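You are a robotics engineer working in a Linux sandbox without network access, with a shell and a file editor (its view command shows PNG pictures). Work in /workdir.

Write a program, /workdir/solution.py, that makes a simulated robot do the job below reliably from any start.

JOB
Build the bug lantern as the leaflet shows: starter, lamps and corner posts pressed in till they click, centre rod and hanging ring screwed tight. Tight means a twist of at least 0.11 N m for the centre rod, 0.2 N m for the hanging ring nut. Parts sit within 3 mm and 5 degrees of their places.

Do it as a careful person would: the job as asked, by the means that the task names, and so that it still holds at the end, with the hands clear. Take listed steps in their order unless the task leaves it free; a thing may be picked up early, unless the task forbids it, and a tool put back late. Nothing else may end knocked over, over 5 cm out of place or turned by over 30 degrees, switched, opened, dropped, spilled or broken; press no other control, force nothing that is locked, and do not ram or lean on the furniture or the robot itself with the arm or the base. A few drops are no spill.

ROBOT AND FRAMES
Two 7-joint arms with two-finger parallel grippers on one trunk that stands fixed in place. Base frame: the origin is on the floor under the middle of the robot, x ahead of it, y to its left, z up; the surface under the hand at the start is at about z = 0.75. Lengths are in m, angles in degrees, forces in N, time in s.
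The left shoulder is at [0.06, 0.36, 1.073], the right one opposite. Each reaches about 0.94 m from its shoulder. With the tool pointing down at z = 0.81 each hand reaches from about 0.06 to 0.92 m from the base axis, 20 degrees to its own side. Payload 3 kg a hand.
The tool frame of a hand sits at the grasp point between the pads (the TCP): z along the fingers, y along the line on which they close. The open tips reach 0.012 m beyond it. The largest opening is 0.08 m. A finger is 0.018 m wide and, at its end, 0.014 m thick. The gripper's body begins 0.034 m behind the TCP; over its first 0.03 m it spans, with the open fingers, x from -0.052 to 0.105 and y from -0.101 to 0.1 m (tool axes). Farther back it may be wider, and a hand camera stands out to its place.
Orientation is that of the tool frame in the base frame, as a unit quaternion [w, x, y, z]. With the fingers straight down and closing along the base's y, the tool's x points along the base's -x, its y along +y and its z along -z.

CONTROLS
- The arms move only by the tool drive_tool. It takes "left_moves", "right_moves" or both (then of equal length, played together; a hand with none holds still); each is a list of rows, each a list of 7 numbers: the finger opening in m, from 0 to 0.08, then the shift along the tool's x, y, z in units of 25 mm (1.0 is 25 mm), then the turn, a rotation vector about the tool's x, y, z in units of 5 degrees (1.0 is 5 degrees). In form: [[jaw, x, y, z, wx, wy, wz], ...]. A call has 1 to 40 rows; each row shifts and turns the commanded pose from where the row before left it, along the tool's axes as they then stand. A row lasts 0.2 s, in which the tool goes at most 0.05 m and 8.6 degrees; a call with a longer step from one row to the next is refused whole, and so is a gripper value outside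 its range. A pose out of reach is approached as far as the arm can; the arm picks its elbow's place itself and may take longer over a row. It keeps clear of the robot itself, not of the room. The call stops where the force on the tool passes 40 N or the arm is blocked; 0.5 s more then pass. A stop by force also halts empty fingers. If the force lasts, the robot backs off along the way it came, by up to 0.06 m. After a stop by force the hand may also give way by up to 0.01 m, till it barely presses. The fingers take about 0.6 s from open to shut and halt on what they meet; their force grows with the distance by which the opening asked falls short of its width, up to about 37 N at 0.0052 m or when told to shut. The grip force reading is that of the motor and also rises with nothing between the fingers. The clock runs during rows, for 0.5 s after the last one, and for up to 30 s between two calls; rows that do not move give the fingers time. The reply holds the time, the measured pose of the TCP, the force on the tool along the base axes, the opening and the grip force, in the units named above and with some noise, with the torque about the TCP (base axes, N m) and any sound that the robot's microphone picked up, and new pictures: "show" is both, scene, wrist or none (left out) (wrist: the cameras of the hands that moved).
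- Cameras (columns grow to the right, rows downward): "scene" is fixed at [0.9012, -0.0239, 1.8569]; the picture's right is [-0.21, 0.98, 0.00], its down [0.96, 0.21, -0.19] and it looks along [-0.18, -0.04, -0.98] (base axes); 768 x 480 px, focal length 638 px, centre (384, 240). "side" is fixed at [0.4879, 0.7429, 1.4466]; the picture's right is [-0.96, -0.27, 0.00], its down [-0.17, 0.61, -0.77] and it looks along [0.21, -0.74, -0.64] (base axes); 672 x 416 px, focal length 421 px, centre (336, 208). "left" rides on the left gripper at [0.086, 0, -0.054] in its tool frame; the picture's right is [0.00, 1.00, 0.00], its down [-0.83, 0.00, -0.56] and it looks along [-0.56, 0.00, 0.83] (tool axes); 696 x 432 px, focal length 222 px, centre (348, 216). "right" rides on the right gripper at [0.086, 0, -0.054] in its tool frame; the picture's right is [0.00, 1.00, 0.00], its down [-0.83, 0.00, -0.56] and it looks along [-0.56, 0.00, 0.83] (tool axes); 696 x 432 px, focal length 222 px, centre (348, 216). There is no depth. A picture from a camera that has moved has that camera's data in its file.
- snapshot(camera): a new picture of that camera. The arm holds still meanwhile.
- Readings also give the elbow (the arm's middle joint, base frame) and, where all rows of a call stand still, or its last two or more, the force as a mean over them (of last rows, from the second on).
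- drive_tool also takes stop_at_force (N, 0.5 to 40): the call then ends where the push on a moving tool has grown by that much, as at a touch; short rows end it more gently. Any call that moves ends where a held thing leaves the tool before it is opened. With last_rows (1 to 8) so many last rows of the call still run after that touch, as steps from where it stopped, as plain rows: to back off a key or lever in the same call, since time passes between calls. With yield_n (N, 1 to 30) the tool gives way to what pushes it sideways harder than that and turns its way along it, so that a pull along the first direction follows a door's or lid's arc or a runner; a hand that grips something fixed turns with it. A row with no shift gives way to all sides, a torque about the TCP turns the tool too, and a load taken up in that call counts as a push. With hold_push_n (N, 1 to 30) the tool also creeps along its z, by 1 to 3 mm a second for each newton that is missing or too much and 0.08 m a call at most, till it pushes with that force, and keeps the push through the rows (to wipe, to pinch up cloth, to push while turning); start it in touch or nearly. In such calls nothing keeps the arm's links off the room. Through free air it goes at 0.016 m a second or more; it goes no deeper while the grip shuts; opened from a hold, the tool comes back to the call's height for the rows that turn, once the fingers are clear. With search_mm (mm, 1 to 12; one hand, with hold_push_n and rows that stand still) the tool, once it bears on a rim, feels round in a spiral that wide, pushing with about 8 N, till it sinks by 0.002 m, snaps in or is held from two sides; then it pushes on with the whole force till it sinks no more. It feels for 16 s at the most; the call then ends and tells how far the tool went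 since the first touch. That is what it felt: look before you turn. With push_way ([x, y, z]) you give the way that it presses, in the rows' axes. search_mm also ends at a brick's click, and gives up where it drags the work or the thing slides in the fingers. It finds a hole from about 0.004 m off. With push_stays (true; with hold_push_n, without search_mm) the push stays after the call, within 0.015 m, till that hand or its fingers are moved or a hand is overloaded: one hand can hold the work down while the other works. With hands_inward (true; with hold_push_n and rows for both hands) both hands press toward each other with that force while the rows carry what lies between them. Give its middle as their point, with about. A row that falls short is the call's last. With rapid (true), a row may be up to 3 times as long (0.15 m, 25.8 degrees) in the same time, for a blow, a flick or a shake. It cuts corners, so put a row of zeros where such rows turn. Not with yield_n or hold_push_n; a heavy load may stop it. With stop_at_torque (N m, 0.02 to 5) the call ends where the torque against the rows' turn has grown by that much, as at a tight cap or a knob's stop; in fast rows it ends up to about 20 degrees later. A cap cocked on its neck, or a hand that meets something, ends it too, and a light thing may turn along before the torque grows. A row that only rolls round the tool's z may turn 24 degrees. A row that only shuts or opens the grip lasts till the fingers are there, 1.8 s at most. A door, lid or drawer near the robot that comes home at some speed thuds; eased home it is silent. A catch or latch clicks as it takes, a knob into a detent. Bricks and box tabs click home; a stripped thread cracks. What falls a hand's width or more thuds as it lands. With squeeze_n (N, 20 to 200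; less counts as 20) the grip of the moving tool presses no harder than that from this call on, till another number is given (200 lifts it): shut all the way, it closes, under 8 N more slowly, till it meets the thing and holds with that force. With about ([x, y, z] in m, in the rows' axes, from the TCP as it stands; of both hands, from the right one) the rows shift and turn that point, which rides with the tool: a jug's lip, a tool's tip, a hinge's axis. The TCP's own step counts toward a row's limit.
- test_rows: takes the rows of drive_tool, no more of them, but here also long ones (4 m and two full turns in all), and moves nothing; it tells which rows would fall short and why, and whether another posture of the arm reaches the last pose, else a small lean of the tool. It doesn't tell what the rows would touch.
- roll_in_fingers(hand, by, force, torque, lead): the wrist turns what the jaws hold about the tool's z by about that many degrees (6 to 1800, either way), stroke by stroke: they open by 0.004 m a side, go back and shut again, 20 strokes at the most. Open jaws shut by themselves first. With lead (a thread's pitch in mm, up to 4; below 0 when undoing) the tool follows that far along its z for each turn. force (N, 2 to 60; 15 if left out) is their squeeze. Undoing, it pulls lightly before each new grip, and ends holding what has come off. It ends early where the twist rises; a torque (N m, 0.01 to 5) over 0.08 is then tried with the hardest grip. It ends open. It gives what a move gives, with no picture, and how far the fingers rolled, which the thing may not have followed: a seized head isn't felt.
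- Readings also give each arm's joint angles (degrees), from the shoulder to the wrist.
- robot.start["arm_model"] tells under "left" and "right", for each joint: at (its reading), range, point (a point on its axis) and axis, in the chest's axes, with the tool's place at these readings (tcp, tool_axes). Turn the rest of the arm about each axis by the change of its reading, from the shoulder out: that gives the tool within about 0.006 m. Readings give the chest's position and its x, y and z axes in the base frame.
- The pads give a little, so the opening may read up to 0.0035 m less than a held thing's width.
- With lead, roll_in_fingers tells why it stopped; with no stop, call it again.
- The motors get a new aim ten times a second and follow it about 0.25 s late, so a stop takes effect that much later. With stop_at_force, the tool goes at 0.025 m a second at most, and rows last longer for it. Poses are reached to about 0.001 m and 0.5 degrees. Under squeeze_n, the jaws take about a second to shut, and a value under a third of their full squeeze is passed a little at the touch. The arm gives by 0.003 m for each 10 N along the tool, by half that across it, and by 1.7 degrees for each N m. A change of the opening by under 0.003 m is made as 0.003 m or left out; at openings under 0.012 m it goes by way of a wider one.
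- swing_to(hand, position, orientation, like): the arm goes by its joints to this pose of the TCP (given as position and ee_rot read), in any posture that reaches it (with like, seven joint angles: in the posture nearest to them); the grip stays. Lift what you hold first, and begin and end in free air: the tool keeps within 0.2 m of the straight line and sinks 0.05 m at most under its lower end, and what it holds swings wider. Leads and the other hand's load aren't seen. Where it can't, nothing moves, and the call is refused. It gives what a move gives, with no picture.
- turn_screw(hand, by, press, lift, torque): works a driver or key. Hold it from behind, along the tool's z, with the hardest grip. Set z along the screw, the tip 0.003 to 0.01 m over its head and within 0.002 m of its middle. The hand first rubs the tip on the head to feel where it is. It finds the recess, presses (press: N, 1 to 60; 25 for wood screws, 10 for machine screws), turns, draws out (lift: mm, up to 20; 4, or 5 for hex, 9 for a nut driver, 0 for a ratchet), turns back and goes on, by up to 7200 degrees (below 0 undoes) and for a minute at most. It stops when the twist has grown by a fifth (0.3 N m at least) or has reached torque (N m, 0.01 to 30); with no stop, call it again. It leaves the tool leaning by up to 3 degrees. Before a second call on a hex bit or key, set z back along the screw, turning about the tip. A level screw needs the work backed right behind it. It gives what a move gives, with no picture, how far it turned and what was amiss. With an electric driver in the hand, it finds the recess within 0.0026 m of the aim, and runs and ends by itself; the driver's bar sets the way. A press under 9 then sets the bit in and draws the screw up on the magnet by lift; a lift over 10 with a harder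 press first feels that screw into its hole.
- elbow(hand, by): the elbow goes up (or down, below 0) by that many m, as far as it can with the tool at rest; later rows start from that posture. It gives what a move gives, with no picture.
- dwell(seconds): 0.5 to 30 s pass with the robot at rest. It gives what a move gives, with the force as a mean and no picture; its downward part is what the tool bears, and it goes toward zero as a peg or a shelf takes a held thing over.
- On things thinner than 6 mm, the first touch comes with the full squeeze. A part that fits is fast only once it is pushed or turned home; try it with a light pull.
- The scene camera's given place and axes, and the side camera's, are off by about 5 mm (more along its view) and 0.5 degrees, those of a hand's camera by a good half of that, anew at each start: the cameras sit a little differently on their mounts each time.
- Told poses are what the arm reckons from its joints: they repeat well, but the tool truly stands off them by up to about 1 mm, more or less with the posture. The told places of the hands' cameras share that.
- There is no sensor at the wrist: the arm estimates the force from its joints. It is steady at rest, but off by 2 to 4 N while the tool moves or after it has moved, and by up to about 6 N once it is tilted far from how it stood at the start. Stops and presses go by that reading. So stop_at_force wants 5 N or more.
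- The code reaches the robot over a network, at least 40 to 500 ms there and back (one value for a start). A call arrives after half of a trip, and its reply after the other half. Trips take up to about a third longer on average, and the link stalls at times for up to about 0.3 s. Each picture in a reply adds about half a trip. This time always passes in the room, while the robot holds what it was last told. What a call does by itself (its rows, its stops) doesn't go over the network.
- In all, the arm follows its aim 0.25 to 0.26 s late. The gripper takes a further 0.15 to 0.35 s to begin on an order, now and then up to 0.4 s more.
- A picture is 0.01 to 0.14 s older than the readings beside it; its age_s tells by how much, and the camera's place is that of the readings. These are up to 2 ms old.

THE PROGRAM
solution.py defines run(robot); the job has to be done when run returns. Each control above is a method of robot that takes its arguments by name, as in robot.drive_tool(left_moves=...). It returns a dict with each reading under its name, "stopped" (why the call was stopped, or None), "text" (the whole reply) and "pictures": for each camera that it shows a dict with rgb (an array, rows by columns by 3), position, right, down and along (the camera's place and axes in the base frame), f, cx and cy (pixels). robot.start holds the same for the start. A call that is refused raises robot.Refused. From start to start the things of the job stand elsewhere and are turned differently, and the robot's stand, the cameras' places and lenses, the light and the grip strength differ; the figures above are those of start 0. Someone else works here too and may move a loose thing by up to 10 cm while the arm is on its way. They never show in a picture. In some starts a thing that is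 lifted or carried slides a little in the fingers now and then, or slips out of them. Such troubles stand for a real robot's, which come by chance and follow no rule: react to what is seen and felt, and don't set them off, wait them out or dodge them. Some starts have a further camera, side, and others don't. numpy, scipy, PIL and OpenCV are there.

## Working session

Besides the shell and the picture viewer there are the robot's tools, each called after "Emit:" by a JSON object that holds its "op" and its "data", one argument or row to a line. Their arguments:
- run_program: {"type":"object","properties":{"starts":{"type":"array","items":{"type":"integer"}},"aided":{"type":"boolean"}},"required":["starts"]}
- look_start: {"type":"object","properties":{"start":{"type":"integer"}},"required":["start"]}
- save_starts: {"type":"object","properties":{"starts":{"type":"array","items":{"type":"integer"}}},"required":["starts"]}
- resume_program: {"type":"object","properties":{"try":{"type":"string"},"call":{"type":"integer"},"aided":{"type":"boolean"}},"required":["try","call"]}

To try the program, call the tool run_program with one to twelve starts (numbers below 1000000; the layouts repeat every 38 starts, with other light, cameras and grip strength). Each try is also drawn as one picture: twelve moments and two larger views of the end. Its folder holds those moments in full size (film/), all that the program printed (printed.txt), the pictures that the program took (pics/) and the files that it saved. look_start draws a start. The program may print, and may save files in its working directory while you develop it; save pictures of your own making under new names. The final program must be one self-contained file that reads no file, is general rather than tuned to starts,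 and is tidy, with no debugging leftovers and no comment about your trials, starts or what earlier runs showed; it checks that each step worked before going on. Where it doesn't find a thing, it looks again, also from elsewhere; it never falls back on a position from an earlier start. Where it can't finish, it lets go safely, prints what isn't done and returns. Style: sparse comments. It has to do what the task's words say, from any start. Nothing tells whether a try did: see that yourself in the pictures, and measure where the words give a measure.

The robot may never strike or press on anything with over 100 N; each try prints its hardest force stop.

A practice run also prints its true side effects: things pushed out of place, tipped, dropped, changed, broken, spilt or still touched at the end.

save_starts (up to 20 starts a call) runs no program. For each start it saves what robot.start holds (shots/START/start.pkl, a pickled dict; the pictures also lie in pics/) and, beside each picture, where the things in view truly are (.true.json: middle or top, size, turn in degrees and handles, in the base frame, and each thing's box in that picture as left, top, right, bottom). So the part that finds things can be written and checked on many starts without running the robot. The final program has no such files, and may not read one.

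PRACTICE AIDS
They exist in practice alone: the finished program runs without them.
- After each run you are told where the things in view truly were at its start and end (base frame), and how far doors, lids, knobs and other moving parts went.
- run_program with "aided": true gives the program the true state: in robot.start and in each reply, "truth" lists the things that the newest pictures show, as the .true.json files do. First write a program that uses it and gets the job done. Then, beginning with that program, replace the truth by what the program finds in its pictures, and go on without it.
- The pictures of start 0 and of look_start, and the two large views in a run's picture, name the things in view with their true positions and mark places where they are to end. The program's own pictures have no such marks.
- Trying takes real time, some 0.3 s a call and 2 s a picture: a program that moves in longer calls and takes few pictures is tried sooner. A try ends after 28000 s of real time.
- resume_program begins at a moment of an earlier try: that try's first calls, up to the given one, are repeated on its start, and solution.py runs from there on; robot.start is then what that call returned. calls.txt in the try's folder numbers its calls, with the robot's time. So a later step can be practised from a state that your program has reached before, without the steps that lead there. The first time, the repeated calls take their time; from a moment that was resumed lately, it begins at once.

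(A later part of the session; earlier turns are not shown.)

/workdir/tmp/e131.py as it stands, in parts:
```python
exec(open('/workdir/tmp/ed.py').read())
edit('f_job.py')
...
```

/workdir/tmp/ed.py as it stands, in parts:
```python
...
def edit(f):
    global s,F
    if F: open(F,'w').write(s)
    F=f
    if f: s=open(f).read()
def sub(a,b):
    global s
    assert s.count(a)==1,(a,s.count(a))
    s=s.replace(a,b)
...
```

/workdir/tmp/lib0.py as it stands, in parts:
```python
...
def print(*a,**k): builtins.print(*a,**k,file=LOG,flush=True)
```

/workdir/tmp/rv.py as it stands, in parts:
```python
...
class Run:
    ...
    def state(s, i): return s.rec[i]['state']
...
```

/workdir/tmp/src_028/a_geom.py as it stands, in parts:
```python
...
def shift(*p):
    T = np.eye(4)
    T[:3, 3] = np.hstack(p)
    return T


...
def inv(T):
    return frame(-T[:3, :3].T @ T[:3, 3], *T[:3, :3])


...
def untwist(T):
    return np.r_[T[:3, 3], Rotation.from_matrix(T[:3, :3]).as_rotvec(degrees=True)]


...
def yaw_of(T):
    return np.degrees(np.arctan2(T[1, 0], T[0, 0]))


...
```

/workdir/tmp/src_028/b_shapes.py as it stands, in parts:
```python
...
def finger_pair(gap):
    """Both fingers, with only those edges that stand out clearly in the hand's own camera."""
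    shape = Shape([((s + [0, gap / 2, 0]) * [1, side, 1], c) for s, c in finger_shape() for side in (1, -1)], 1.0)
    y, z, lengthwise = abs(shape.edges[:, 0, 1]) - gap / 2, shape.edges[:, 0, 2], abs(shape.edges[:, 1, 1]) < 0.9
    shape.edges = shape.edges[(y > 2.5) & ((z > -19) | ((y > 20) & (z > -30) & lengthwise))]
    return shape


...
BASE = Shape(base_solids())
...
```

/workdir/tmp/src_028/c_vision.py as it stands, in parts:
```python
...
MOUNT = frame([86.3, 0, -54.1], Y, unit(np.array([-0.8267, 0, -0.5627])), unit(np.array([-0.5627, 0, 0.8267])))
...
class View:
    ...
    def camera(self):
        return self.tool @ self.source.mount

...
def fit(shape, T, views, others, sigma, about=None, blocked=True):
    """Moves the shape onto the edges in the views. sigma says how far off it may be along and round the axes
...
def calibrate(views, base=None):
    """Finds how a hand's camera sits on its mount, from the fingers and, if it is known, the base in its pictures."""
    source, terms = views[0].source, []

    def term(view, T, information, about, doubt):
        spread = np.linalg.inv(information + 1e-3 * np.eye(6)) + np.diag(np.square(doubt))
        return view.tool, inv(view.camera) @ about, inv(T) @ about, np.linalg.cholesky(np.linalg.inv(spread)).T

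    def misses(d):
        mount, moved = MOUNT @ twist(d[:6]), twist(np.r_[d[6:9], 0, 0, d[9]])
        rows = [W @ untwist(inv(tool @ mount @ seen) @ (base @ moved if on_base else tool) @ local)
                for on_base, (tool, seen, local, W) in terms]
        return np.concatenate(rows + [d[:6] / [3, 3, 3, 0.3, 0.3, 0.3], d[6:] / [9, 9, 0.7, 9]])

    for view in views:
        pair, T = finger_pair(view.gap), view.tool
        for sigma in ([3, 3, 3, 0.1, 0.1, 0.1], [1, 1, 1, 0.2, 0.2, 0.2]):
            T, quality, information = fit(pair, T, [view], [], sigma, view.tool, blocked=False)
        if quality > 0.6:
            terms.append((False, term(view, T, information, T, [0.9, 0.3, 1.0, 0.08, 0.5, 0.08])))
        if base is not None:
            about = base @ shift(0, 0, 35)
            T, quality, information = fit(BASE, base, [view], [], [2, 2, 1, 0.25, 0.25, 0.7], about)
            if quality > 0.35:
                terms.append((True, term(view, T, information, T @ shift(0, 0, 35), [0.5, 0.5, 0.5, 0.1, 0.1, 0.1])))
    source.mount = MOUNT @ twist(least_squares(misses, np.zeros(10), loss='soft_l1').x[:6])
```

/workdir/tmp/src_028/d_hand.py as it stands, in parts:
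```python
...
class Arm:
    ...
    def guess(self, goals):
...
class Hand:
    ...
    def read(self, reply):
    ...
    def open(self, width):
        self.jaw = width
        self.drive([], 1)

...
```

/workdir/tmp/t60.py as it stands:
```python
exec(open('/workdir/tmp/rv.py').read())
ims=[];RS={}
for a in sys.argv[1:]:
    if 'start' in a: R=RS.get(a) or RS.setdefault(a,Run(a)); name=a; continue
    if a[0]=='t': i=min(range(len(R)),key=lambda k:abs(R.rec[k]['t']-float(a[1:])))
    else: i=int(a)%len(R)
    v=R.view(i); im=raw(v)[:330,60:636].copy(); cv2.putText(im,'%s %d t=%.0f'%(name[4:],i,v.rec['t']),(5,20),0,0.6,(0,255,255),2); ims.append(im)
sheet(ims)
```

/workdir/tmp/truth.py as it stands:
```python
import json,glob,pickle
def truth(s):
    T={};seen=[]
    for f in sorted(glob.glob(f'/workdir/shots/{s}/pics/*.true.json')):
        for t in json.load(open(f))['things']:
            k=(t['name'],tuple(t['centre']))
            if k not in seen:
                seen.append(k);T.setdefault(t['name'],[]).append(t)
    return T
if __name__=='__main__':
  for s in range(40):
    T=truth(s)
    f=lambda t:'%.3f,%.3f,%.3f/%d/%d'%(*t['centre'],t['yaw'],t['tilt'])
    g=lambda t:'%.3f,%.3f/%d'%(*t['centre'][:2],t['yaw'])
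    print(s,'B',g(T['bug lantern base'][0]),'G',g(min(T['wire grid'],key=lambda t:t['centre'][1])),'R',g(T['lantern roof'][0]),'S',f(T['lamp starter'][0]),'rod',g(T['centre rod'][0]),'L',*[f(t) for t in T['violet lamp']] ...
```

```bash
cd /workdir && for d in runs/028_start*; do echo "$(basename $d) two sides: $(grep 'two sides' $d/log.txt | cut -c29-60 | sed 's/  */ /g' | tr '\n' ' ') | base z range: $(grep 'refit base' $d/log.txt | sed -E 's/.*refit base [0-9.]+ \[ *[-0-9.]+ +[-0-9.]+ +([0-9.]+) *\].*/\1/' | sort -n | sed -n '1p;$p' | tr '\n' ' ') felt: $(grep -c ' felt' $d/log.txt)"; done; sed -n 1,228p src/c_vision.py
```

```text
028_start1024 two sides:  [0.4 0.2 0.2] drive 6 {'hold_push_n': 9, 'sear  [-0.1 -0. 0.1]  | base z range: 748.5 750.  felt: 1
028_start1025 two sides:  [ 0.2 -0.6 0.2] drive 6 {'hold_push_n': 9, 'sear drive 6 {'hold_push_n': 9, 'sear drive 6 {'hold_push_n': 9, 'sear drive 6 {'hold_push_n': 9, 'sear drive 6 {'hold_push_n': 9, 'sear drive 6 {'hold_push_n': 9, 'sear drive 6 {'hold_push_n': 9, 'sear drive 6 {'hold_push_n': 9, 'sear drive 6 {'hold_push_n': 9, 'sear drive 6 {'hold_push_n': 9, 'sear  | base z range: 749. 750.4  felt: 11
028_start1026 two sides:  [0.3 0.1 0.4] drive 6 {'hold_push_n': 9, 'sear  [ 0. -0.1 0.3]  | base z range: 748.2 750.5  felt: 1
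028_start1027 two sides:  [-0.3 -0.3 0.1] drive 6 {'hold_push_n': 9, 'sear  [-0.4 -0.7 -0.1]  | base z range: 748.8 750.1  felt: 1
028_start1028 two sides:  [0.5 0.2 0.2] drive 6 {'hold_push_n': 9, 'sear drive 6 {'hold_push_n': 9, 'sear  [-0.1 -0.3 -0.1]  | base z range: 748.4 750.1  felt: 2
028_start1029 two sides:  [ 0.6 -0.4 -0.2] drive 6 {'hold_push_n': 9, 'sear drive 6 {'hold_push_n': 9, 'sear drive 6 {'hold_push_n': 9, 'sear  [-0.4 0.2 0. ]  | base z range: 749. 750.8  felt: 8
028_start1030 two sides:  [0.6 0.1 0.1]  [0.5 0.5 0.1]  | base z range: 747.9 749.7  felt: 0
028_start1031 two sides:  [-0.2 -0.4 0.1]  [-0.4 -0.6 0.2]  | base z range: 749. 750.5  felt: 1
028_start1032 two sides:  [ 0.2 -0.1 -0. ] drive 6 {'hold_push_n': 9, 'sear drive 6 {'hold_push_n': 9, 'sear  [-0.2 -6.6 0.7]  | base z range: 749.4 759.4  felt: 3
028_start1033 two sides:  [-0.2 0.2 0.1]  [-0.1 0.3 0.1]  | base z range: 749.1 750.5  felt: 0
028_start1034 two sides:  [ 0.1 -0. -0. ] drive 6 {'hold_push_n': 9, 'sear drive 6 {'hold_push_n': 9, 'sear drive 6 {'hold_push_n': 9, 'sear  [ 0.2 0.1 -0.2]  | base z range: 749.3 750.8  felt: 4
028_start1035 two sides:  [-0.2 0.2 -0. ] drive 6 {'hold_push_n': 9, 'sear drive 6 {'hold_push_n': 9, 'sear  [ 0.4 -1.1 -0.8]  | base z range: 748.9 751.1  felt: 2


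# ---------------------------------------------------------------- vision

MOUNT = frame([86.3, 0, -54.1], Y, unit(np.array([-0.8267, 0, -0.5627])), unit(np.array([-0.5627, 0, 0.8267])))
CREDIT, GOOD, SURE = 0.55, 0.78, 0.95

# Brightness, redness and blueness of each material against the table's wood (logarithms), with their spreads.
TINTS = {GREEN: (-0.6, -0.62, 0.12, 0.4, 0.12, 0.17), BLACK: (-1.2, -0.22, 0.33, 0.3, 0.1, 0.15),
         GREY: (0.1, -0.19, 0.29, 0.33, 0.06, 0.1), WOOD: (0.0, -0.01, 0.03, 0.35, 0.06, 0.11),
         VIOLET: (0.0, -0.08, 0.82, 0.35, 0.09, 0.17), BRASS: (-0.1, 0.0, -0.6, 0.45, 0.12, 0.24),
         RED: (-0.6, 0.5, 0.22, 0.4, 0.2, 0.18)}
LOOKS_LIKE = {CREAM: GREY, STEEL: GREY, WHITE: GREY, PAD: BLACK}
TINT_OF = np.array([list(TINTS).index(LOOKS_LIKE.get(c, c)) for c in range(len(COLOURS))])
GLINT = len(TINTS)


class Camera:
    def __init__(self):
        self.mount, self.wood = MOUNT, None


class View:
    """One picture. For a hand's camera it also knows the tool's pose and how far the fingers stood apart."""

    def __init__(self, picture, source, gap=None):
        self.source, self.gap, self.f = source, gap, picture['f']
        self.centre = np.array([picture['cx'], picture['cy']]) - 0.5
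        self.image = cv2.GaussianBlur(picture['rgb'].astype(np.float32), (0, 0), 0.6)
        self.size = np.array(self.image.shape[1::-1])
        axes = Rotation.from_matrix(np.column_stack([picture[k] for k in ('right', 'down', 'along')])).as_matrix()
        self.tool = frame(1000 * np.array(picture['position']), *axes.T) @ inv(MOUNT)
        self.blockers = [] if gap is None else [(PALM, self.tool)] + finger_bodies(self.tool, gap)
        if source.wood is None:
            pixels = self.project(np.c_[RNG.uniform([600, -500], [900, 500], (4000, 2)), np.full(4000, TABLE)])
            colours = np.log(sample(self.image, pixels[self.shows(pixels)][None])[0] + 8)
            order = np.argsort(colours[:, 2] - colours[:, 0])
            source.wood = np.median(colours[order[:len(order) // 3]], axis=0)

    @property
    def camera(self):
        return self.tool @ self.source.mount

    def tints(self):
        """For each pixel, how likely it shows each material, in per cent."""
        r, g, b = np.moveaxis(np.log(self.image + 8) - self.source.wood, 2, 0).astype(np.float32)
        traits = (r + g + b) / 3, r - g, b - g
        misfits = (sum(((traits[k] - t[k]) / t[k + 3]) ** 2 for k in range(3)) for t in TINTS.values())
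        odds = np.array([(1 + misfit / 6) ** -4.5 for misfit in misfits])
        return (100 * odds / (odds.sum(0) + 1e-3)).astype(np.uint8)

    def relief(self, bodies):
        """For each pixel, how high above the table it meets the hands or these bodies."""
        pixels = np.stack(np.meshgrid(*[np.arange(1.5, n, 4) for n in self.size]), -1)
        rays = self.rays(pixels.reshape(-1, 2))
        depth, _, _, owner = cast(self.camera[:3, 3], rays, self.blockers + bodies)
        height = (self.camera[2, 3] + depth * rays[:, 2] - TABLE) * (owner >= 0)
        return cv2.resize(cv2.dilate(height.reshape(pixels.shape[:2]), np.ones((2, 2))), tuple(self.size))

    def fresh(self, bodies, width):
        """1 for the pixels that are clear of these bodies' edges, else 0."""
        pixels = self.project(np.vstack([apply(T, shape.edges[:, 0]) for shape, T in bodies] or [np.zeros((1, 3))]))
        known = np.zeros(self.image.shape[:2], np.uint8)
        known[tuple(np.rint(pixels[self.shows(pixels)]).astype(int).T[::-1])] = 1
        return 1 - cv2.dilate(known, np.ones((width, width))).astype(np.float32)

    def glints(self, bodies):
        """For each pixel, in per cent, how much it looks like steel: grey, with edges that are not these bodies'."""
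        edges = np.minimum(1, np.hypot(*np.gradient(np.log(self.image.mean(2) + 20))) / 0.06) ** 2
        grey, fresh = self.tints[TINT_OF[[GREY, BLACK]]].sum(0, dtype=np.float32), self.fresh(bodies, 7)
        return cv2.GaussianBlur(edges * grey * fresh, (0, 0), 2) / (cv2.GaussianBlur(fresh, (0, 0), 2) + 0.3)

    def grain(self, bodies):
        """For each pixel, the way that the edges round it run, as a vector at twice their normal's angle."""
        down, right = np.gradient(np.log(self.image + 20), axis=(0, 1))
        field = ((right + 1j * down) ** 2).mean(2)
        field *= (0.6 + 0.4 * self.fresh(bodies, 5)) / (abs(field) + 0.025 ** 2)
        return cv2.GaussianBlur(np.float32(np.dstack([field.real, field.imag])), (0, 0), 1.8)

    def project(self, points):
        p = apply(inv(self.camera), points)
        return self.centre + self.f * p[..., :2] / np.maximum(p[..., 2:], 1.0)

    def rays(self, pixels):
        return unit(np.insert((pixels - self.centre) / self.f, 2, 1.0, axis=-1)) @ self.camera[:3, :3].T

    def meets(self, pixels, bodies):
        return cast(self.camera[:3, 3], self.rays(pixels), bodies + self.blockers)

    def shows(self, pixels, margin=2):
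        return ((pixels > margin) & (pixels < self.size - 1 - margin)).all(-1)


def sample(image, pixels, mode=cv2.INTER_LINEAR):
    p = pixels.astype(np.float32)
    return cv2.remap(image, p[..., 0], p[..., 1], mode, borderMode=cv2.BORDER_REPLICATE)


def across(view, points, tangents):
    pixels = view.project(points)
    step = view.project(points + 0.5 * tangents) - pixels
    return pixels, unit(step)[:, ::-1] * [1, -1], 2 * np.linalg.norm(step, axis=1)


def outline(view, shape, T, others, most=450):
    """The shape's edge points that should show in the view, with the colour step across each and a weight."""
    origin = view.camera[:3, 3]
    edges = shape.edges
    sight = edges[:, 0] - apply(inv(T), origin)
    front = np.einsum('nkj,nj->nk', edges[:, 2:], sight) < 0
    sharp = np.einsum('nj,nj->n', edges[:, 2], edges[:, 3]) < 0.75
    edges = edges[(front[:, 0] != front[:, 1]) | (sharp & front[:, 0])]
    points = apply(T, edges[:, 0])
    pixels, normals, scale = across(view, points, edges[:, 1] @ T[:3, :3].T)
    keep = np.flatnonzero(view.shows(pixels) & (RNG.random(len(edges)) < 1.2 * scale))[:4 * most]
    edges, points, pixels, normals = edges[keep], points[keep], pixels[keep], normals[keep]
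    probes = np.vstack([pixels, pixels - 0.9 * normals, pixels + 0.9 * normals])
    found = cast(origin, view.rays(probes), [(shape, T)] + others)
    depth, colour, normal, owner = (a.reshape(3, len(edges), *a.shape[1:]) for a in found)
    distance = np.linalg.norm(points - origin, axis=1)
    seen = (depth[0] > distance - 1.2) & ((owner[1] == 0) | (owner[2] == 0))
    seen &= ~((owner[1:] != 0) & (depth[1:] < distance - 4)).any(0)
    step, mean = COLOURS[colour[2]] - COLOURS[colour[1]], COLOURS[colour[2]] + COLOURS[colour[1]]
    level = np.linalg.norm(mean, axis=1, keepdims=True)
    brighter = (step * mean).sum(1, keepdims=True) / level ** 2
    by_hue = (abs(brighter) < 0.25) | ((colour[1:] == GREEN).any(0) & (colour[1:] == GREY).any(0))[:, None]
    step = step - by_hue * brighter * mean
    vague = (colour[1:] == STEEL).any(0) | ((colour[1:] == WHITE).any(0) & (abs(brighter[:, 0]) < 0.25))
    signed = (np.linalg.norm(step, axis=1) > 0.06 * level[:, 0]) & ~vague
    step = unit(step) * np.where(by_hue, 1.8, 1.0) * signed[:, None]
    crease = (normal[1] * normal[2]).sum(1) < 0.8
    weight = np.where(signed, 1.0, np.where(colour[1] != colour[2], 0.7, 0.3 * crease)) * seen
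    keep = np.flatnonzero(weight)[:most]
    return edges[keep, :2], step[keep], weight[keep]


def peaks(view, pixels, normals, steps, reach):
    """Offsets and strengths of the clearest edges on a line across each pixel."""
    offsets = np.arange(-2 * reach - 3, 2 * reach + 4) / 2
    profile = sample(view.image, pixels[:, None] + offsets[:, None] * normals[:, None], cv2.INTER_CUBIC)
    change = profile[:, 2:] - profile[:, :-2]
    signed = np.einsum('nmc,nc->nm', change, steps)
    slope = np.where(steps.any(1)[:, None], signed, np.linalg.norm(change, axis=2))
    a, b, c = slope[:, :-2], slope[:, 1:-1], slope[:, 2:]
    top = (b > a) & (b >= c) & (b > 0)
    place = offsets[2:-2] + top * 0.25 * (a - c) / np.minimum(a - 2 * b + c, -1e-6)
    relative = top * b / (np.linalg.norm(profile[:, 2:-2], axis=2) + 30)
    strength = relative ** 2 / (relative ** 2 + 0.035 ** 2)
    strength *= (0.55 + 0.45 * relative / (relative.max(1, keepdims=True) + 1e-6))
    best = np.argsort(-strength, axis=1)[:, :2 + reach // 2]
    return np.take_along_axis(place, best, 1), np.take_along_axis(strength, best, 1)


def nearest(moves, places, strengths, blur):
    error = places - moves[..., None]
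    match = strengths * np.exp(-0.5 * (error / blur) ** 2)
    k = match.argmax(-1)[..., None]
    return np.take_along_axis(error, k, -1)[..., 0], np.take_along_axis(match, k, -1)[..., 0]


def fit(shape, T, views, others, sigma, about=None, blocked=True):
    """Moves the shape onto the edges in the views. sigma says how far off it may be along and round the axes
    of the frame `about`. Returns the pose, the share of its edges that were found and the information matrix."""
    about = T @ shift(shape.middle) if about is None else about
    sigma = np.asarray(sigma, float)
    start, d, quality, information = inv(about) @ T, np.zeros(6), 0.0, np.zeros((6, 6))
    lines = None
    for stage in range(3):
        F = about @ twist(d * sigma)
        T = F @ start
        if stage < 2:
            lines = [(v, *outline(v, shape, T, others + (v.blockers if blocked else []), 600 // (len(views) + 1)))
                     for v in views]
            lines = [line for line in lines if len(line[1]) > 5]
        if not lines:
            return T, 0.0, information
        rows = []
        for view, edges, steps, weight in lines:
            points = apply(T, edges[:, 0])
            pixels, normals, _ = across(view, points, edges[:, 1] @ T[:3, :3].T)
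            moved = [points + 0.1 * a for a in about[:3, :3].T]
            moved += [points + np.radians(0.1) * np.cross(a, points - F[:3, 3]) for a in about[:3, :3].T]
            slopes = 10 * ((view.project(np.array(moved)) - pixels) * normals).sum(2).T
            rows.append((view, pixels, normals, steps, slopes))
        raw = np.vstack([r[4] for r in rows])
        J, weight = raw * sigma, np.concatenate([line[3] for line in lines])
        spread = np.percentile(np.linalg.norm(J, axis=1), 85)
        reach = int(np.clip(2.5 * spread, 3, 24)) if stage == 0 else 3
        places, strengths = (np.vstack(a) for a in zip(*[peaks(*r[:4], reach) for r in rows]))
        weight = weight / weight.sum()
        tries, blurs = np.zeros((1, 6)), [1.2, 0.9, 0.7, 0.7, 0.7]
        if stage == 0:
            blur = np.clip(spread / 4, 1.0, 2.5)
            grid = np.arange(-reach, reach + 0.1, 0.5)
            table = nearest(np.tile(grid[:, None], len(J)), places, strengths, blur)[1]
            tries = RNG.normal(size=(2500, 6)) * RNG.uniform(0.4, 1.3, (2500, 1)) * (sigma > 0)
            cells = np.clip(np.rint(2 * (tries @ J.T + reach)), 0, len(grid) - 1).astype(int)
            score = table[cells, np.arange(len(J))] @ weight - 0.004 * (tries ** 2).sum(1)
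            tries = np.vstack([np.zeros(6), tries[np.argsort(-score)[:15]]])
            blurs = np.geomspace(blur, 0.8, 7)
        for blur in blurs:
            error, match = nearest(tries @ J.T, places, strengths, blur)
            w = 250 * match * weight
            H = np.einsum('kn,ni,nj->kij', w, J, J, optimize=True) + np.eye(6)
            tries = tries + np.linalg.solve(H, ((w * error) @ J - tries - d)[..., None])[..., 0]
        match = nearest(tries @ J.T, places, strengths, 0.8)[1]
        k = np.argmax(match @ weight - 0.004 * ((tries + d) ** 2).sum(1))
        d, quality = d + tries[k], match[k] @ weight
        information = raw.T @ (raw * (250 * match[k] * weight)[:, None])
    return about @ twist(d * sigma) @ start, quality, information


def colour_match(shape, T, views, others):
    """How well the pictures' colours agree with the shape where it should show."""
    points = apply(T, shape.skin[RNG.integers(len(shape.skin), size=300)] * 0.9 + 0.1 * shape.middle)
    tints, odds = [], []
    for view in views:
        pixels = view.project(points)
        pixels = pixels[view.shows(pixels)]
        _, colour, _, owner = view.meets(pixels, [(shape, T)] + others)
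        column, row = np.rint(pixels[owner == 0]).astype(int).T
        tints += list(TINT_OF[colour[owner == 0]])
        odds += list(view.tints[TINT_OF[colour[owner == 0]], row, column] / 100)
    tints, odds = np.array(tints), np.array(odds)
    return np.average(odds, weights=np.bincount(tints)[tints] ** -0.5) if len(odds) > 15 else 0.0
```

```bash
cd /workdir && cat tmp/rv.py; cat tmp/t54.py | head -50; grep " view " runs/028_start1032/log.txt | head -32 | cut -c7-50 | sed 's/  */ /g' | tr '\n' ';'
```

```text
exec(open('/workdir/tmp/dev.py').read())
import os
TRUE_NAMES = {'base': 'bug lantern base', 'roof': 'lantern roof', 'starter': 'lamp starter', 'lamp': 'violet lamp'}
class Run:
    def __init__(s, name):
        s.f = open(f'/workdir/runs/{name}/views.pkl', 'rb'); s.rec = []; s.name = name
        while True:
            try: s.rec.append(pickle.load(s.f))
            except Exception: break
        s.cams = {h: Camera() for h in ('left', 'right')}
        for r in s.rec: s.cams[r['hand']].mount, s.cams[r['hand']].wood = r['mount'], r['wood']
    def __len__(s): return len(s.rec)
    def view(s, i):
        r = s.rec[i]; p = dict(r['pic']); p['rgb'] = cv2.imdecode(np.frombuffer(p['rgb'], np.uint8), 1)
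        v = View(p, s.cams[r['hand']], r['gap']); v.rgb = p['rgb']; v.rec = r; v.i = i
        v.blockers += [(BODY, r['other'][0])] + finger_bodies(*r['other'])
        return v
    def state(s, i): return s.rec[i]['state']
    def bodies(s, i, skip=()): return [(KINDS[n].shape, T) for k, (n, T, h) in enumerate(s.state(i)) if T is not None and k not in skip]
    def held(s, i):
        return next(((k, n, T) for k, (n, T, h) in enumerate(s.state(i)) if h in ('left', 'right')), None)
    def truth(s, i, name, near=None):
        ts = [t for t in s.rec[i]['truth'] or [] if t['name'] == TRUE_NAMES.get(name, name)]
        if not ts: return None
        return ts[0] if near is None else min(ts, key=lambda t: np.linalg.norm(1000*np.array(t['centre']) - near))
def raw(v, size=(696, 432)): return (255*(v.rgb[:, :, ::-1]/255.)**0.75).astype(np.uint8)
exec(open('rv.py').read())
np.set_printoptions(precision=0)
def job_at(run,t):
    R=Run(run); i=max(k for k,r in enumerate(R.rec) if r['t']<=t)
    n=int(run.split('start')[1])%38
    d=pickle.load(open(f'/workdir/shots/{n}/start.pkl','rb'))
    J=Job(type('R',(),{'start':d,'Refused':Exception}))
    for th,(name,T,h) in zip(J.things,R.state(i)):
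        th.place,th.holder=T,None
    for th,(name,T,h) in zip(J.things,R.state(i)):
        if h in('base','rack','tray'): th.put(T,getattr(J,h))
    return R,i,J
if __name__=='__main__':
  for run,t in (('011_start40',559),('011_start66',481)):
    R,i,J=job_at(run,t); h=J.hands[1]
    print(run,h.arm.points[0],J.tray.pose[:3,3],yaw_of(J.tray.pose))
    for p in J.all('lamp')+J.all('hanging ring')+J.all('starter'):
        print(p.kind.name,p.holder and p.holder.kind.name,p.pose[:3,3],100*p.pose[:3,2],100*p.pose[:3,0],'in tray',apply(inv(J.tray.pose),apply(p.pose,p.kind.shape.middle)), [ (t['centre'],t['yaw'],t['tilt']) for k in range(8) for t in [R.truth(k,p.kind.name,apply(p.pose,p.kind.shape.middle))] if t][:1])
    p=[p for p in J.all('lamp') if p.holder is None][0]
    m=apply(p.pose,[0,0,61])-h.arm.points[0]
    print('r',np.linalg.norm(m[:2]),'off',angle_between(unit(m[:2]),p.pose[:2,2]))
    G=J.touches(p);tools=np.array([g.at(p.pose) for g in G]);q,miss=h.arm.solve(tools)
    pts=skin_of(J.bodies())
    for g,T,ms in zip(G,tools,miss):
        if ms<8: print(T[:3,3],100*T[:3,2],'miss %.1f'%ms,np.round(headroom(T,g.opening),1),'room %.1f'%room(pts,T,g.opening))
    G=J.reaches(p);tools=np.array([g.at(p.pose) for g in G]);q,miss=h.arm.solve(tools)
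    for k in np.argsort(miss)[:8]:
        g,T=G[k],tools[k];print('grip',g.spot.z,g.skew,T[:3,3],100*T[:3,2],'miss %.1f'%miss[k],np.round(headroom(T,g.opening),1),'room %.1f'%room(pts,T,g.opening))
 6 3 view 0 left; 9 3 view 1 left; 12 3 view 2 left; 19 3 view 3 right; 22 3 view 4 right; 25 3 view 5 right; 66 50 view 6 right; 80 50 view 7 right; 90 51 view 8 left; 95 51 view 9 left; 100 51 view 10 left; 115 51 view 11 left; 126 52 view 12 right; 128 52 view 13 right; 142 53 view 14 left; 147 53 view 15 left; 152 53 view 16 left; 166 53 view 17 left; 178 55 view 18 right; 183 55 view 19 right; 198 55 view 20 right; 203 55 view 21 right; 214 56 view 22 right; 228 56 view 23 right; 228 56 view 24 left; 238 57 view 25 right; 238 57 view 26 left; 250 57 view 27 right; 253 57 view 28 right; 367 58 view 29 right; 391 58 view 30 right; 409 59 view 31 right;
```

```bash
cd /workdir/tmp && cat dev.py | head -20; cat > t140.py <<'EOF'
exec(open('rv.py').read())
np.set_printoptions(precision=2,suppress=True)
R=Run(sys.argv[1]); idx=[int(a) for a in sys.argv[2:]]
vs=[R.view(i) for i in idx]
cam=vs[0].source
base=[T for n,T,h in R.state(idx[-1]+1) if n=='base'][0]
print('base',base[:3,3],yaw_of(base))
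for start in (vs[0].rec['mount'],MOUNT):
  cam.mount=start
  print('from',untwist(inv(MOUNT)@cam.mount))
  for rep in range(3):
    if rep==0:
      for view in vs:
        pair,T=finger_pair(view.gap),view.tool
        for sigma in ([3,3,3,.1,.1,.1],[1,1,1,.2,.2,.2]):
            T,q,inf=fit(pair,T,[view],[],sigma,view.tool,blocked=False)
        T2,q2,_=fit(BASE,base,[view],[],[2,2,1,.25,.25,.7],base@shift(0,0,35))
        T3,q3,_=fit(BASE,base,[view],[],[5,5,4,.25,.25,.7],base@shift(0,0,35))
        print('  fingers %.2f'%q,untwist(inv(view.tool)@T)[:3],' base %.2f'%q2,(T2-base)[:3,3],' wide %.2f'%q3,(T3-base)[:3,3])
    calibrate(vs,base)
    print(rep,untwist(inv(MOUNT)@cam.mount))
EOF
OMP_NUM_THREADS=1 python3 t140.py 028_start1032 14 15 16 17; OMP_NUM_THREADS=1 python3 t60.py 028_start1032 14 15 16 17
```

```text
import sys,pickle,glob,time,os
for _f in sorted(glob.glob(os.environ.get('SRC','/workdir/src')+'/[a-f]_*.py')): exec(compile(open(_f).read(),_f,'exec'))
np.set_printoptions(precision=2,suppress=True,linewidth=200)
class Eye:
    def __init__(s,t=(0,0,0),r=(0,0,0)): s.mount=MOUNT@twist(np.r_[t,r]);s.wood=None
def load(f,eyes=None):
    V=[]
    eyes=eyes or {'left':Eye(),'right':Eye()}
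    for p in pickle.load(open(f'/workdir/runs/{f}/views.pkl','rb')):
        v=View(p,eyes.get(p['h']) or Eye(),1000*p['gap'] if 'gap' in p else None);v.rgb=p['rgb'];v.raw=p;V.append(v)
    return V
def E3(): return {'left':Eye([1.09,-0.14,5.56],[-0.015,0.305,-0.06]),'right':Eye([1.63,5.13,2.2],[-0.16,0.316,0.095])}
def overlay(v,bodies,others=[],size=700,pad=12,focus=None,blocked=True,gamma=0.65):
    P=[]
    for i,(s,T) in enumerate(bodies):
        e,st,w=outline(v,s,T,[b for j,b in enumerate(bodies) if j!=i]+others+(v.blockers if blocked else []),3000)
        if len(e): P.append(np.c_[v.project(apply(T,e[:,0])),w])
    P=np.vstack(P) if P else np.array([[348,216,1.]])
    Q=P[:,:2] if focus is None else v.project(focus)
    c=(Q.min(0)+Q.max(0))/2;r=(Q.max(0)-Q.min(0)).max()/2+pad;k=size/2/r
base [653.   100.15 749.86] -89.6482041881764
from [ 0.33  0.08  0.72  0.07 -0.29  0.74]
  fingers 0.37 [ 2.3   0.3  -0.22]  base 0.41 [-3.5   1.21  0.56]  wide 0.73 [-7.58 -0.31  8.5 ]
  fingers 0.49 [-0.69  2.47 -5.88]  base 0.40 [-1.6   2.99 -0.93]  wide 0.60 [-2.11  7.58  8.85]
  fingers 0.50 [-1.98  3.18 -5.98]  base 0.44 [1.   1.17 1.63]  wide 0.70 [6.09 2.5  8.37]
  fingers 0.49 [-0.58  2.49 -5.92]  base 0.43 [ 1.16 -1.95  1.76]  wide 0.67 [ 0.89 -5.31  8.98]
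0 [ 0.42  2.07  2.9   0.04  0.   -0.01]
1 [ 1.01 -0.52 10.09  0.03  0.07  0.15]
2 [ 0.98 -0.65 11.97 -0.17  0.07  0.15]
from [0. 0. 0. 0. 0. 0.]
  fingers 0.34 [1.58 2.08 1.16]  base 0.46 [-1.52 -2.19  2.37]  wide 0.74 [-7.77 -0.28  9.18]
  fingers 0.48 [-0.23  3.4  -6.53]  base 0.38 [ 0.12  4.49 -0.1 ]  wide 0.60 [-1.89  7.82  9.52]
  fingers 0.49 [-0.11  3.41 -6.55]  base 0.44 [4.58 1.4  2.02]  wide 0.71 [6.28 2.45 9.07]
  fingers 0.49 [-0.1   3.42 -6.55]  base 0.42 [ 0.72 -1.96  1.89]  wide 0.67 [ 0.65 -5.57  9.66]
0 [ 0.41  1.33  3.41 -0.04  0.13  0.08]
1 [ 0.92 -0.91 11.43 -0.09  0.06  0.15]
2 [ 0.97 -0.77 11.99 -0.22  0.08  0.15]
```

View /workdir/tmp/a.jpg

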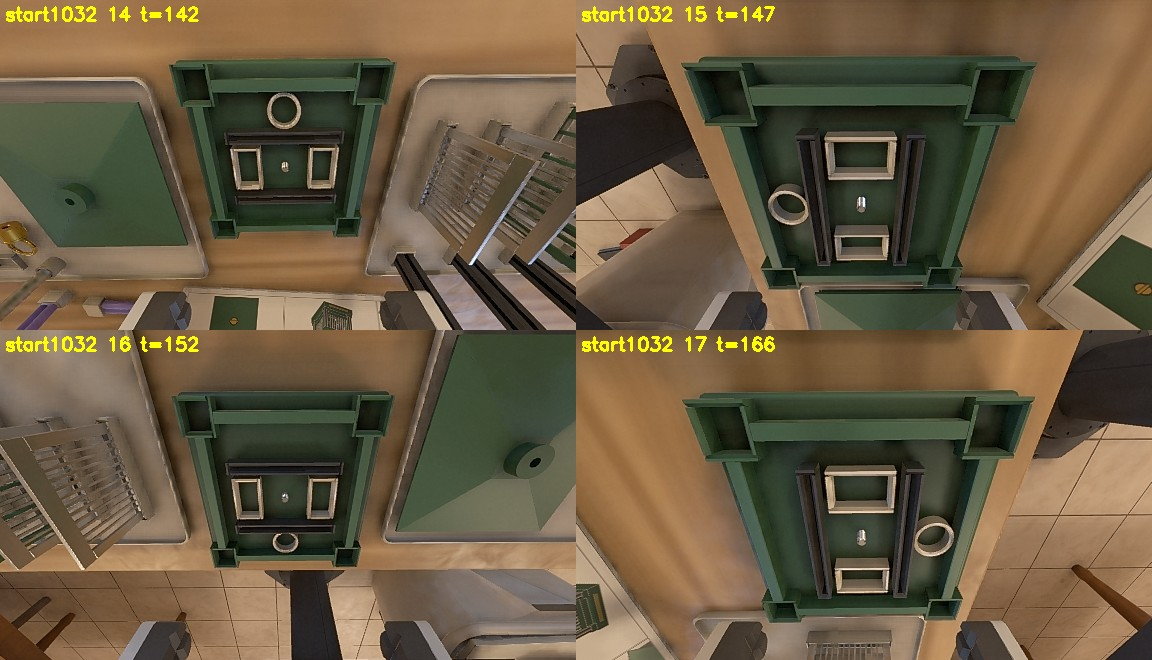

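```bash
cd /workdir/src && python3 - <<'EOF'
exec(open('/workdir/tmp/ed.py').read())
edit('c_vision.py')
sub("""        return np.concatenate(rows + [d[:6] / [3, 3, 3, 0.3, 0.3, 0.3], d[6:] / [9, 9, 0.7, 9]])
""","""        return np.concatenate(rows + [d[:6] / [3, 3, 5, 0.3, 0.3, 0.3], d[6:] / [9, 9, 0.7, 9]])
""")
sub("""        pair, T = finger_pair(view.gap), view.tool
        for sigma in ([3, 3, 3, 0.1, 0.1, 0.1], [1, 1, 1, 0.2, 0.2, 0.2]):
            T, quality, information = fit(pair, T, [view], [], sigma, view.tool, blocked=False)
        if quality > 0.6:
""","""        pair = finger_pair(view.gap)
        guesses = [fit(pair, shift(depth * view.camera[:3, 2]) @ view.tool, [view], [], [3, 3, 3, 0.1, 0.1, 0.1],
                       view.tool, blocked=False) for depth in (0, 8, -8)]
        T = max(guesses, key=lambda guess: guess[1])[0]
        T, quality, information = fit(pair, T, [view], [], [1, 1, 1, 0.2, 0.2, 0.2], view.tool, blocked=False)
        if quality > 0.6:
""")
sub("""            about = base @ shift(0, 0, 35)
            T, quality, information = fit(BASE, base, [view], [], [2, 2, 1, 0.25, 0.25, 0.7], about)
""","""            guesses = [fit(BASE, base, [view], [], sigma, base @ shift(0, 0, 35))
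                       for sigma in ([2, 2, 1, 0.25, 0.25, 0.7], [5, 5, 5, 0.25, 0.25, 0.7])]
            T, quality, information = max(guesses, key=lambda guess: guess[1] + 0.08 * (guess is guesses[0]))
""")
edit(None)
EOF
cd ../tmp; cat > t141.py <<'EOF'
exec(open('rv.py').read())
np.set_printoptions(precision=1,suppress=True)
M0=MOUNT.copy()
for run in sys.argv[1:]:
  R=Run(run)
  log=open(f'/workdir/runs/{run}/log.txt').read().split('\n')
  last={};seen=[]
  marks_=[k for k,l in enumerate(log) if ' mount left' in l][1:3]
  for k in marks_:
    vs_=[l.split() for l in log[:k] if '  view ' in l][-4:]
    hand=vs_[-1][5]; idx=[int(v[4]) for v in vs_ if v[5]==hand]
    MOUNT=M0
    vs=[R.view(i) for i in idx]; cam=vs[0].source; used=cam.mount.copy()
    first=R.view([i for i,r in enumerate(R.rec) if r['hand']==hand][0])
    base=[T for n,T,h in R.state(idx[-1]+1) if n=='base'][0]
    out=[];t=time.time()
    cam.mount=M0; calibrate([first]); f0=untwist(inv(M0)@cam.mount)[:3]; calibrate(vs,base); ref=cam.mount.copy()
    t=time.time()-t
    for dz in (13,-13):
        MOUNT=M0@shift(0,0,untwist(inv(M0)@ref)[2]-dz); cam.mount=MOUNT
        calibrate([first]); a=untwist(inv(ref)@cam.mount)[:3]
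        calibrate(vs,base); out.append(np.abs(a).max()); out.append(np.abs(untwist(inv(ref)@cam.mount)[:3]).max())
    print(run[4:],hand[0],'used',untwist(inv(M0)@used)[:3],'first',f0,'new',untwist(inv(M0)@ref)[:3],'far',np.array(out),'%.1fs'%t,flush=True)
    MOUNT=M0;cam.mount=used
EOF
nproc; ls -d ../runs/028_start* ../runs/025_start* | xargs -n1 basename | OMP_NUM_THREADS=1 xargs -P 4 -n 3 python3 t141.py 2>&1 | sort
```

```text
2
start1012 l used [ 3.1  1.1 -2.1] first [ 2.7  0.6 -2. ] new [ 3.   1.1 -2.1] far [0.4 0.  0.5 0. ] 2.0s
start1012 r used [ 1.7 -0.2  0.4] first [ 1.6 -0.4  0.3] new [ 1.8 -0.2  0.4] far [0.3 0.  0.2 0. ] 1.8s
start1013 l used [ 1.3 -3.4  0.4] first [ 1.5 -3.5  0.7] new [ 1.4 -3.4  0.4] far [0.1 0.  0.4 0.1] 1.9s
start1013 r used [ 3.9 -2.2  3.1] first [ 3.7 -2.1  2.9] new [ 3.9 -2.1  3.2] far [0.4 0.  0.1 0.1] 1.8s
start1014 l used [-0.9 -1.1 -2.9] first [-1.  -1.  -2.6] new [-1.  -1.  -2.9] far [0.1 0.1 0.4 0. ] 1.9s
start1014 r used [ 1.9  0.3 -1.2] first [ 2.   0.2 -1.2] new [ 2.   0.4 -1.2] far [0.2 0.  0.2 0. ] 2.0s
start1015 l used [-1.5  2.9  2.3] first [-1.4  2.4  2.4] new [-1.4  2.7  2.3] far [0.3 0.  0.4 0. ] 2.0s
start1015 r used [1.6 1.2 5.5] first [1.9 0.9 5.3] new [1.8 1.2 5.5] far [0.2 0.  0.3 0.1] 1.9s
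start1016 l used [-0.2  0.   1.2] first [-0.2  0.1  1.1] new [-0.2  0.   1.2] far [0.3 0.  0.1 0. ] 1.9s
start1016 r used [-0.2 -1.6 -2.2] first [-0.3 -1.5 -2.3] new [-0.2 -1.6 -2.2] far [0.3 0.1 0.1 0. ] 1.9s
start1017 l used [-1.7  0.9  3. ] first [-2.1  0.6  2.8] new [-1.9  1.   3.1] far [0.3 0.  0.4 0. ] 1.9s
start1017 r used [0.  1.7 3.1] first [0.1 1.5 3.4] new [0.1 1.6 3.1] far [0.2 0.  0.6 0.1] 1.9s
start1018 l used [-1.  -3.1 -0.5] first [-1.2 -3.3 -0.6] new [-1.1 -3.2 -0.5] far [0.2 0.  0.1 0. ] 2.0s
start1018 r used [ 1.7 -0.5 -2.1] first [ 1.9 -0.2 -2.3] new [ 1.9 -0.3 -2.1] far [0.5 0.1 0.1 0. ] 1.8s
start1019 l used [-1.2  0.2 -0.2] first [-1.2 -0.1 -0.2] new [-1.1  0.2 -0.2] far [0.2 0.  0.3 0. ] 1.8s
start1019 r used [-1.4 -0.5 -5.2] first [-1.4 -0.6 -5. ] new [-1.4 -0.4 -5.2] far [0.1 0.1 0.2 0. ] 1.9s
start1020 l used [ 3.1  2.  -3.4] first [ 3.1  1.6 -3.3] new [ 3.2  1.9 -3.4] far [0.3 0.  0.4 0. ] 1.8s
start1020 r used [-0.4 -0.2 -7.4] first [-0.7 -0.5 -7.1] new [-0.4 -0.2 -7.4] far [0.2 0.1 0.3 0. ] 1.9s
start1021 l used [2.9 1.9 2.4] first [3.2 1.7 2.4] new [3.1 1.9 2.5] far [0.2 0.  0.3 0.1] 2.0s
start1021 r used [-3.6  1.6  4.1] first [-3.4  1.5  4. ] new [-3.4  1.7  4.1] far [0.2 0.  0.3 0. ] 1.9s
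start1022 l used [-2.3  1.  -1.8] first [-2.5  0.7 -1.8] new [-2.4  1.1 -1.8] far [0.3 0.  0.4 0. ] 1.5s
start1022 r used [-0.  -0.4  2.6] first [ 0.3 -0.6  2.5] new [ 0.2 -0.3  2.7] far [0.3 0.  0.3 0.1] 1.7s
start1023 l used [ 1.5 -0.1  1. ] first [ 1.5 -0.2  1. ] new [ 1.5 -0.2  1. ] far [0.2 0.  0.1 0. ] 1.5s
start1023 r used [-1.3 -3.1 -0.5] first [-1.1 -3.1 -0.2] new [-1.1 -3.2 -0.5] far [0.1 0.  0.5 0. ] 1.9s
start1024 l used [3.7 2.4 1.5] first [3.3 2.2 1.3] new [3.5 2.4 1.5] far [0.4 0.  0.3 0. ] 2.1s
start1024 r used [1.5 3.4 4.1] first [1.7 3.  4.1] new [1.7 3.5 4.1] far [0.4 0.  0.5 0.1] 1.8s
start1025 l used [ 1.5 -1.1 -0.1] first [ 1.5 -1.1 -0.4] new [ 1.5 -1.  -0.1] far [0.4 0.  0.2 0. ] 1.7s
start1025 r used [ 0.6 -2.   1.3] first [ 1.1 -2.1  1.4] new [ 1.  -1.9  1.3] far [0.1 0.  0.3 0. ] 1.7s
start1026 l used [-2.3  1.9 -3.4] first [-2.1  1.2 -3.4] new [-2.1  1.8 -3.5] far [0.5 0.1 0.6 0. ] 1.7s
start1026 r used [ 1.  -0.9 -1.3] first [ 1.  -1.4 -0.9] new [ 1.  -1.1 -1.3] far [0.3 0.  0.6 0. ] 1.7s
start1027 l used [-0.1 -0.4  1.5] first [-0.4 -0.6  1.5] new [-0.2 -0.4  1.6] far [0.2 0.  0.2 0. ] 1.9s
start1027 r used [ 2.2 -0.4 -2. ] first [ 1.8 -0.4 -1.8] new [ 2.1 -0.4 -2. ] far [0.3 0.  0.4 0. ] 1.7s
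start1028 l used [ 0.3 -0.4 -3.1] first [ 0.2 -0.4 -3.1] new [ 0.3 -0.2 -3.1] far [0.4 0.1 0.3 0. ] 1.7s
start1028 r used [ 1.3 -0.9 -1.4] first [ 1.6 -1.1 -1.2] new [ 1.6 -0.9 -1.4] far [0.2 0.  0.3 0. ] 1.7s
start1029 l used [ 2.1 -1.9  3.3] first [ 1.9 -2.   3.2] new [ 2.  -1.9  3.4] far [0.2 0.  0.2 0. ] 1.7s
start1029 r used [-2.  -1.5  2.2] first [-2.  -1.4  1.9] new [-1.9 -1.3  2.2] far [0.4 0.  0.1 0.1] 1.8s
start1030 l used [-0.3 -0.5  3.6] first [-0.4 -0.5  3.5] new [-0.3 -0.5  3.6] far [0.1 0.  0.2 0.1] 2.0s
start1030 r used [-1.9 -0.2  5.5] first [-1.9 -0.3  5.5] new [-1.8 -0.1  5.5] far [0.1 0.  0.3 0.1] 2.0s
start1031 l used [-2.4 -1.8 -1.4] first [-2.6 -1.9 -1.3] new [-2.5 -1.8 -1.5] far [0.1 0.  0.3 0. ] 1.8s
start1031 r used [1.7 0.7 5. ] first [1.8 0.8 4.9] new [1.8 0.8 5. ] far [0.2 0.  0.2 0.1] 1.7s
start1032 l used [0.7 2.4 3.8] first [ 1.  -0.8 11.8] new [ 1.  -0.7 12. ] far [0.3 0.  0.1 0.1] 1.7s
start1032 r used [ 3.5 -0.1 -1.5] first [ 3.1 -0.1 -1.4] new [ 3.4 -0.2 -1.5] far [0.2 0.1 0.3 0. ] 1.8s
start1033 l used [ 2.1 -1.  -2.4] first [ 1.9 -1.1 -2.1] new [ 2.1 -1.  -2.4] far [0.1 0.  0.4 0. ] 1.9s
start1033 r used [0.2 3.  0.2] first [0.2 2.5 0.1] new [0.3 3.1 0.2] far [0.5 0.  0.6 0. ] 1.9s
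start1034 l used [ 0.2 -1.4  3.5] first [ 0.1 -1.5  3.3] new [ 0.2 -1.4  3.5] far [0.3 0.  0.2 0.1] 1.7s
start1034 r used [-1.8 -1.6  0.7] first [-1.5 -1.8  0.7] new [-1.6 -1.6  0.7] far [0.2 0.  0.2 0. ] 1.6s
start1035 l used [-0.7 -1.6 -1.7] first [-0.5 -1.9 -1.5] new [-0.6 -1.7 -1.7] far [0.2 0.1 0.3 0. ] 1.8s
start1035 r used [-0.6  0.8  4.4] first [-0.5  0.5  4.4] new [-0.5  0.8  4.4] far [0.2 0.  0.3 0.1] 1.8s
```

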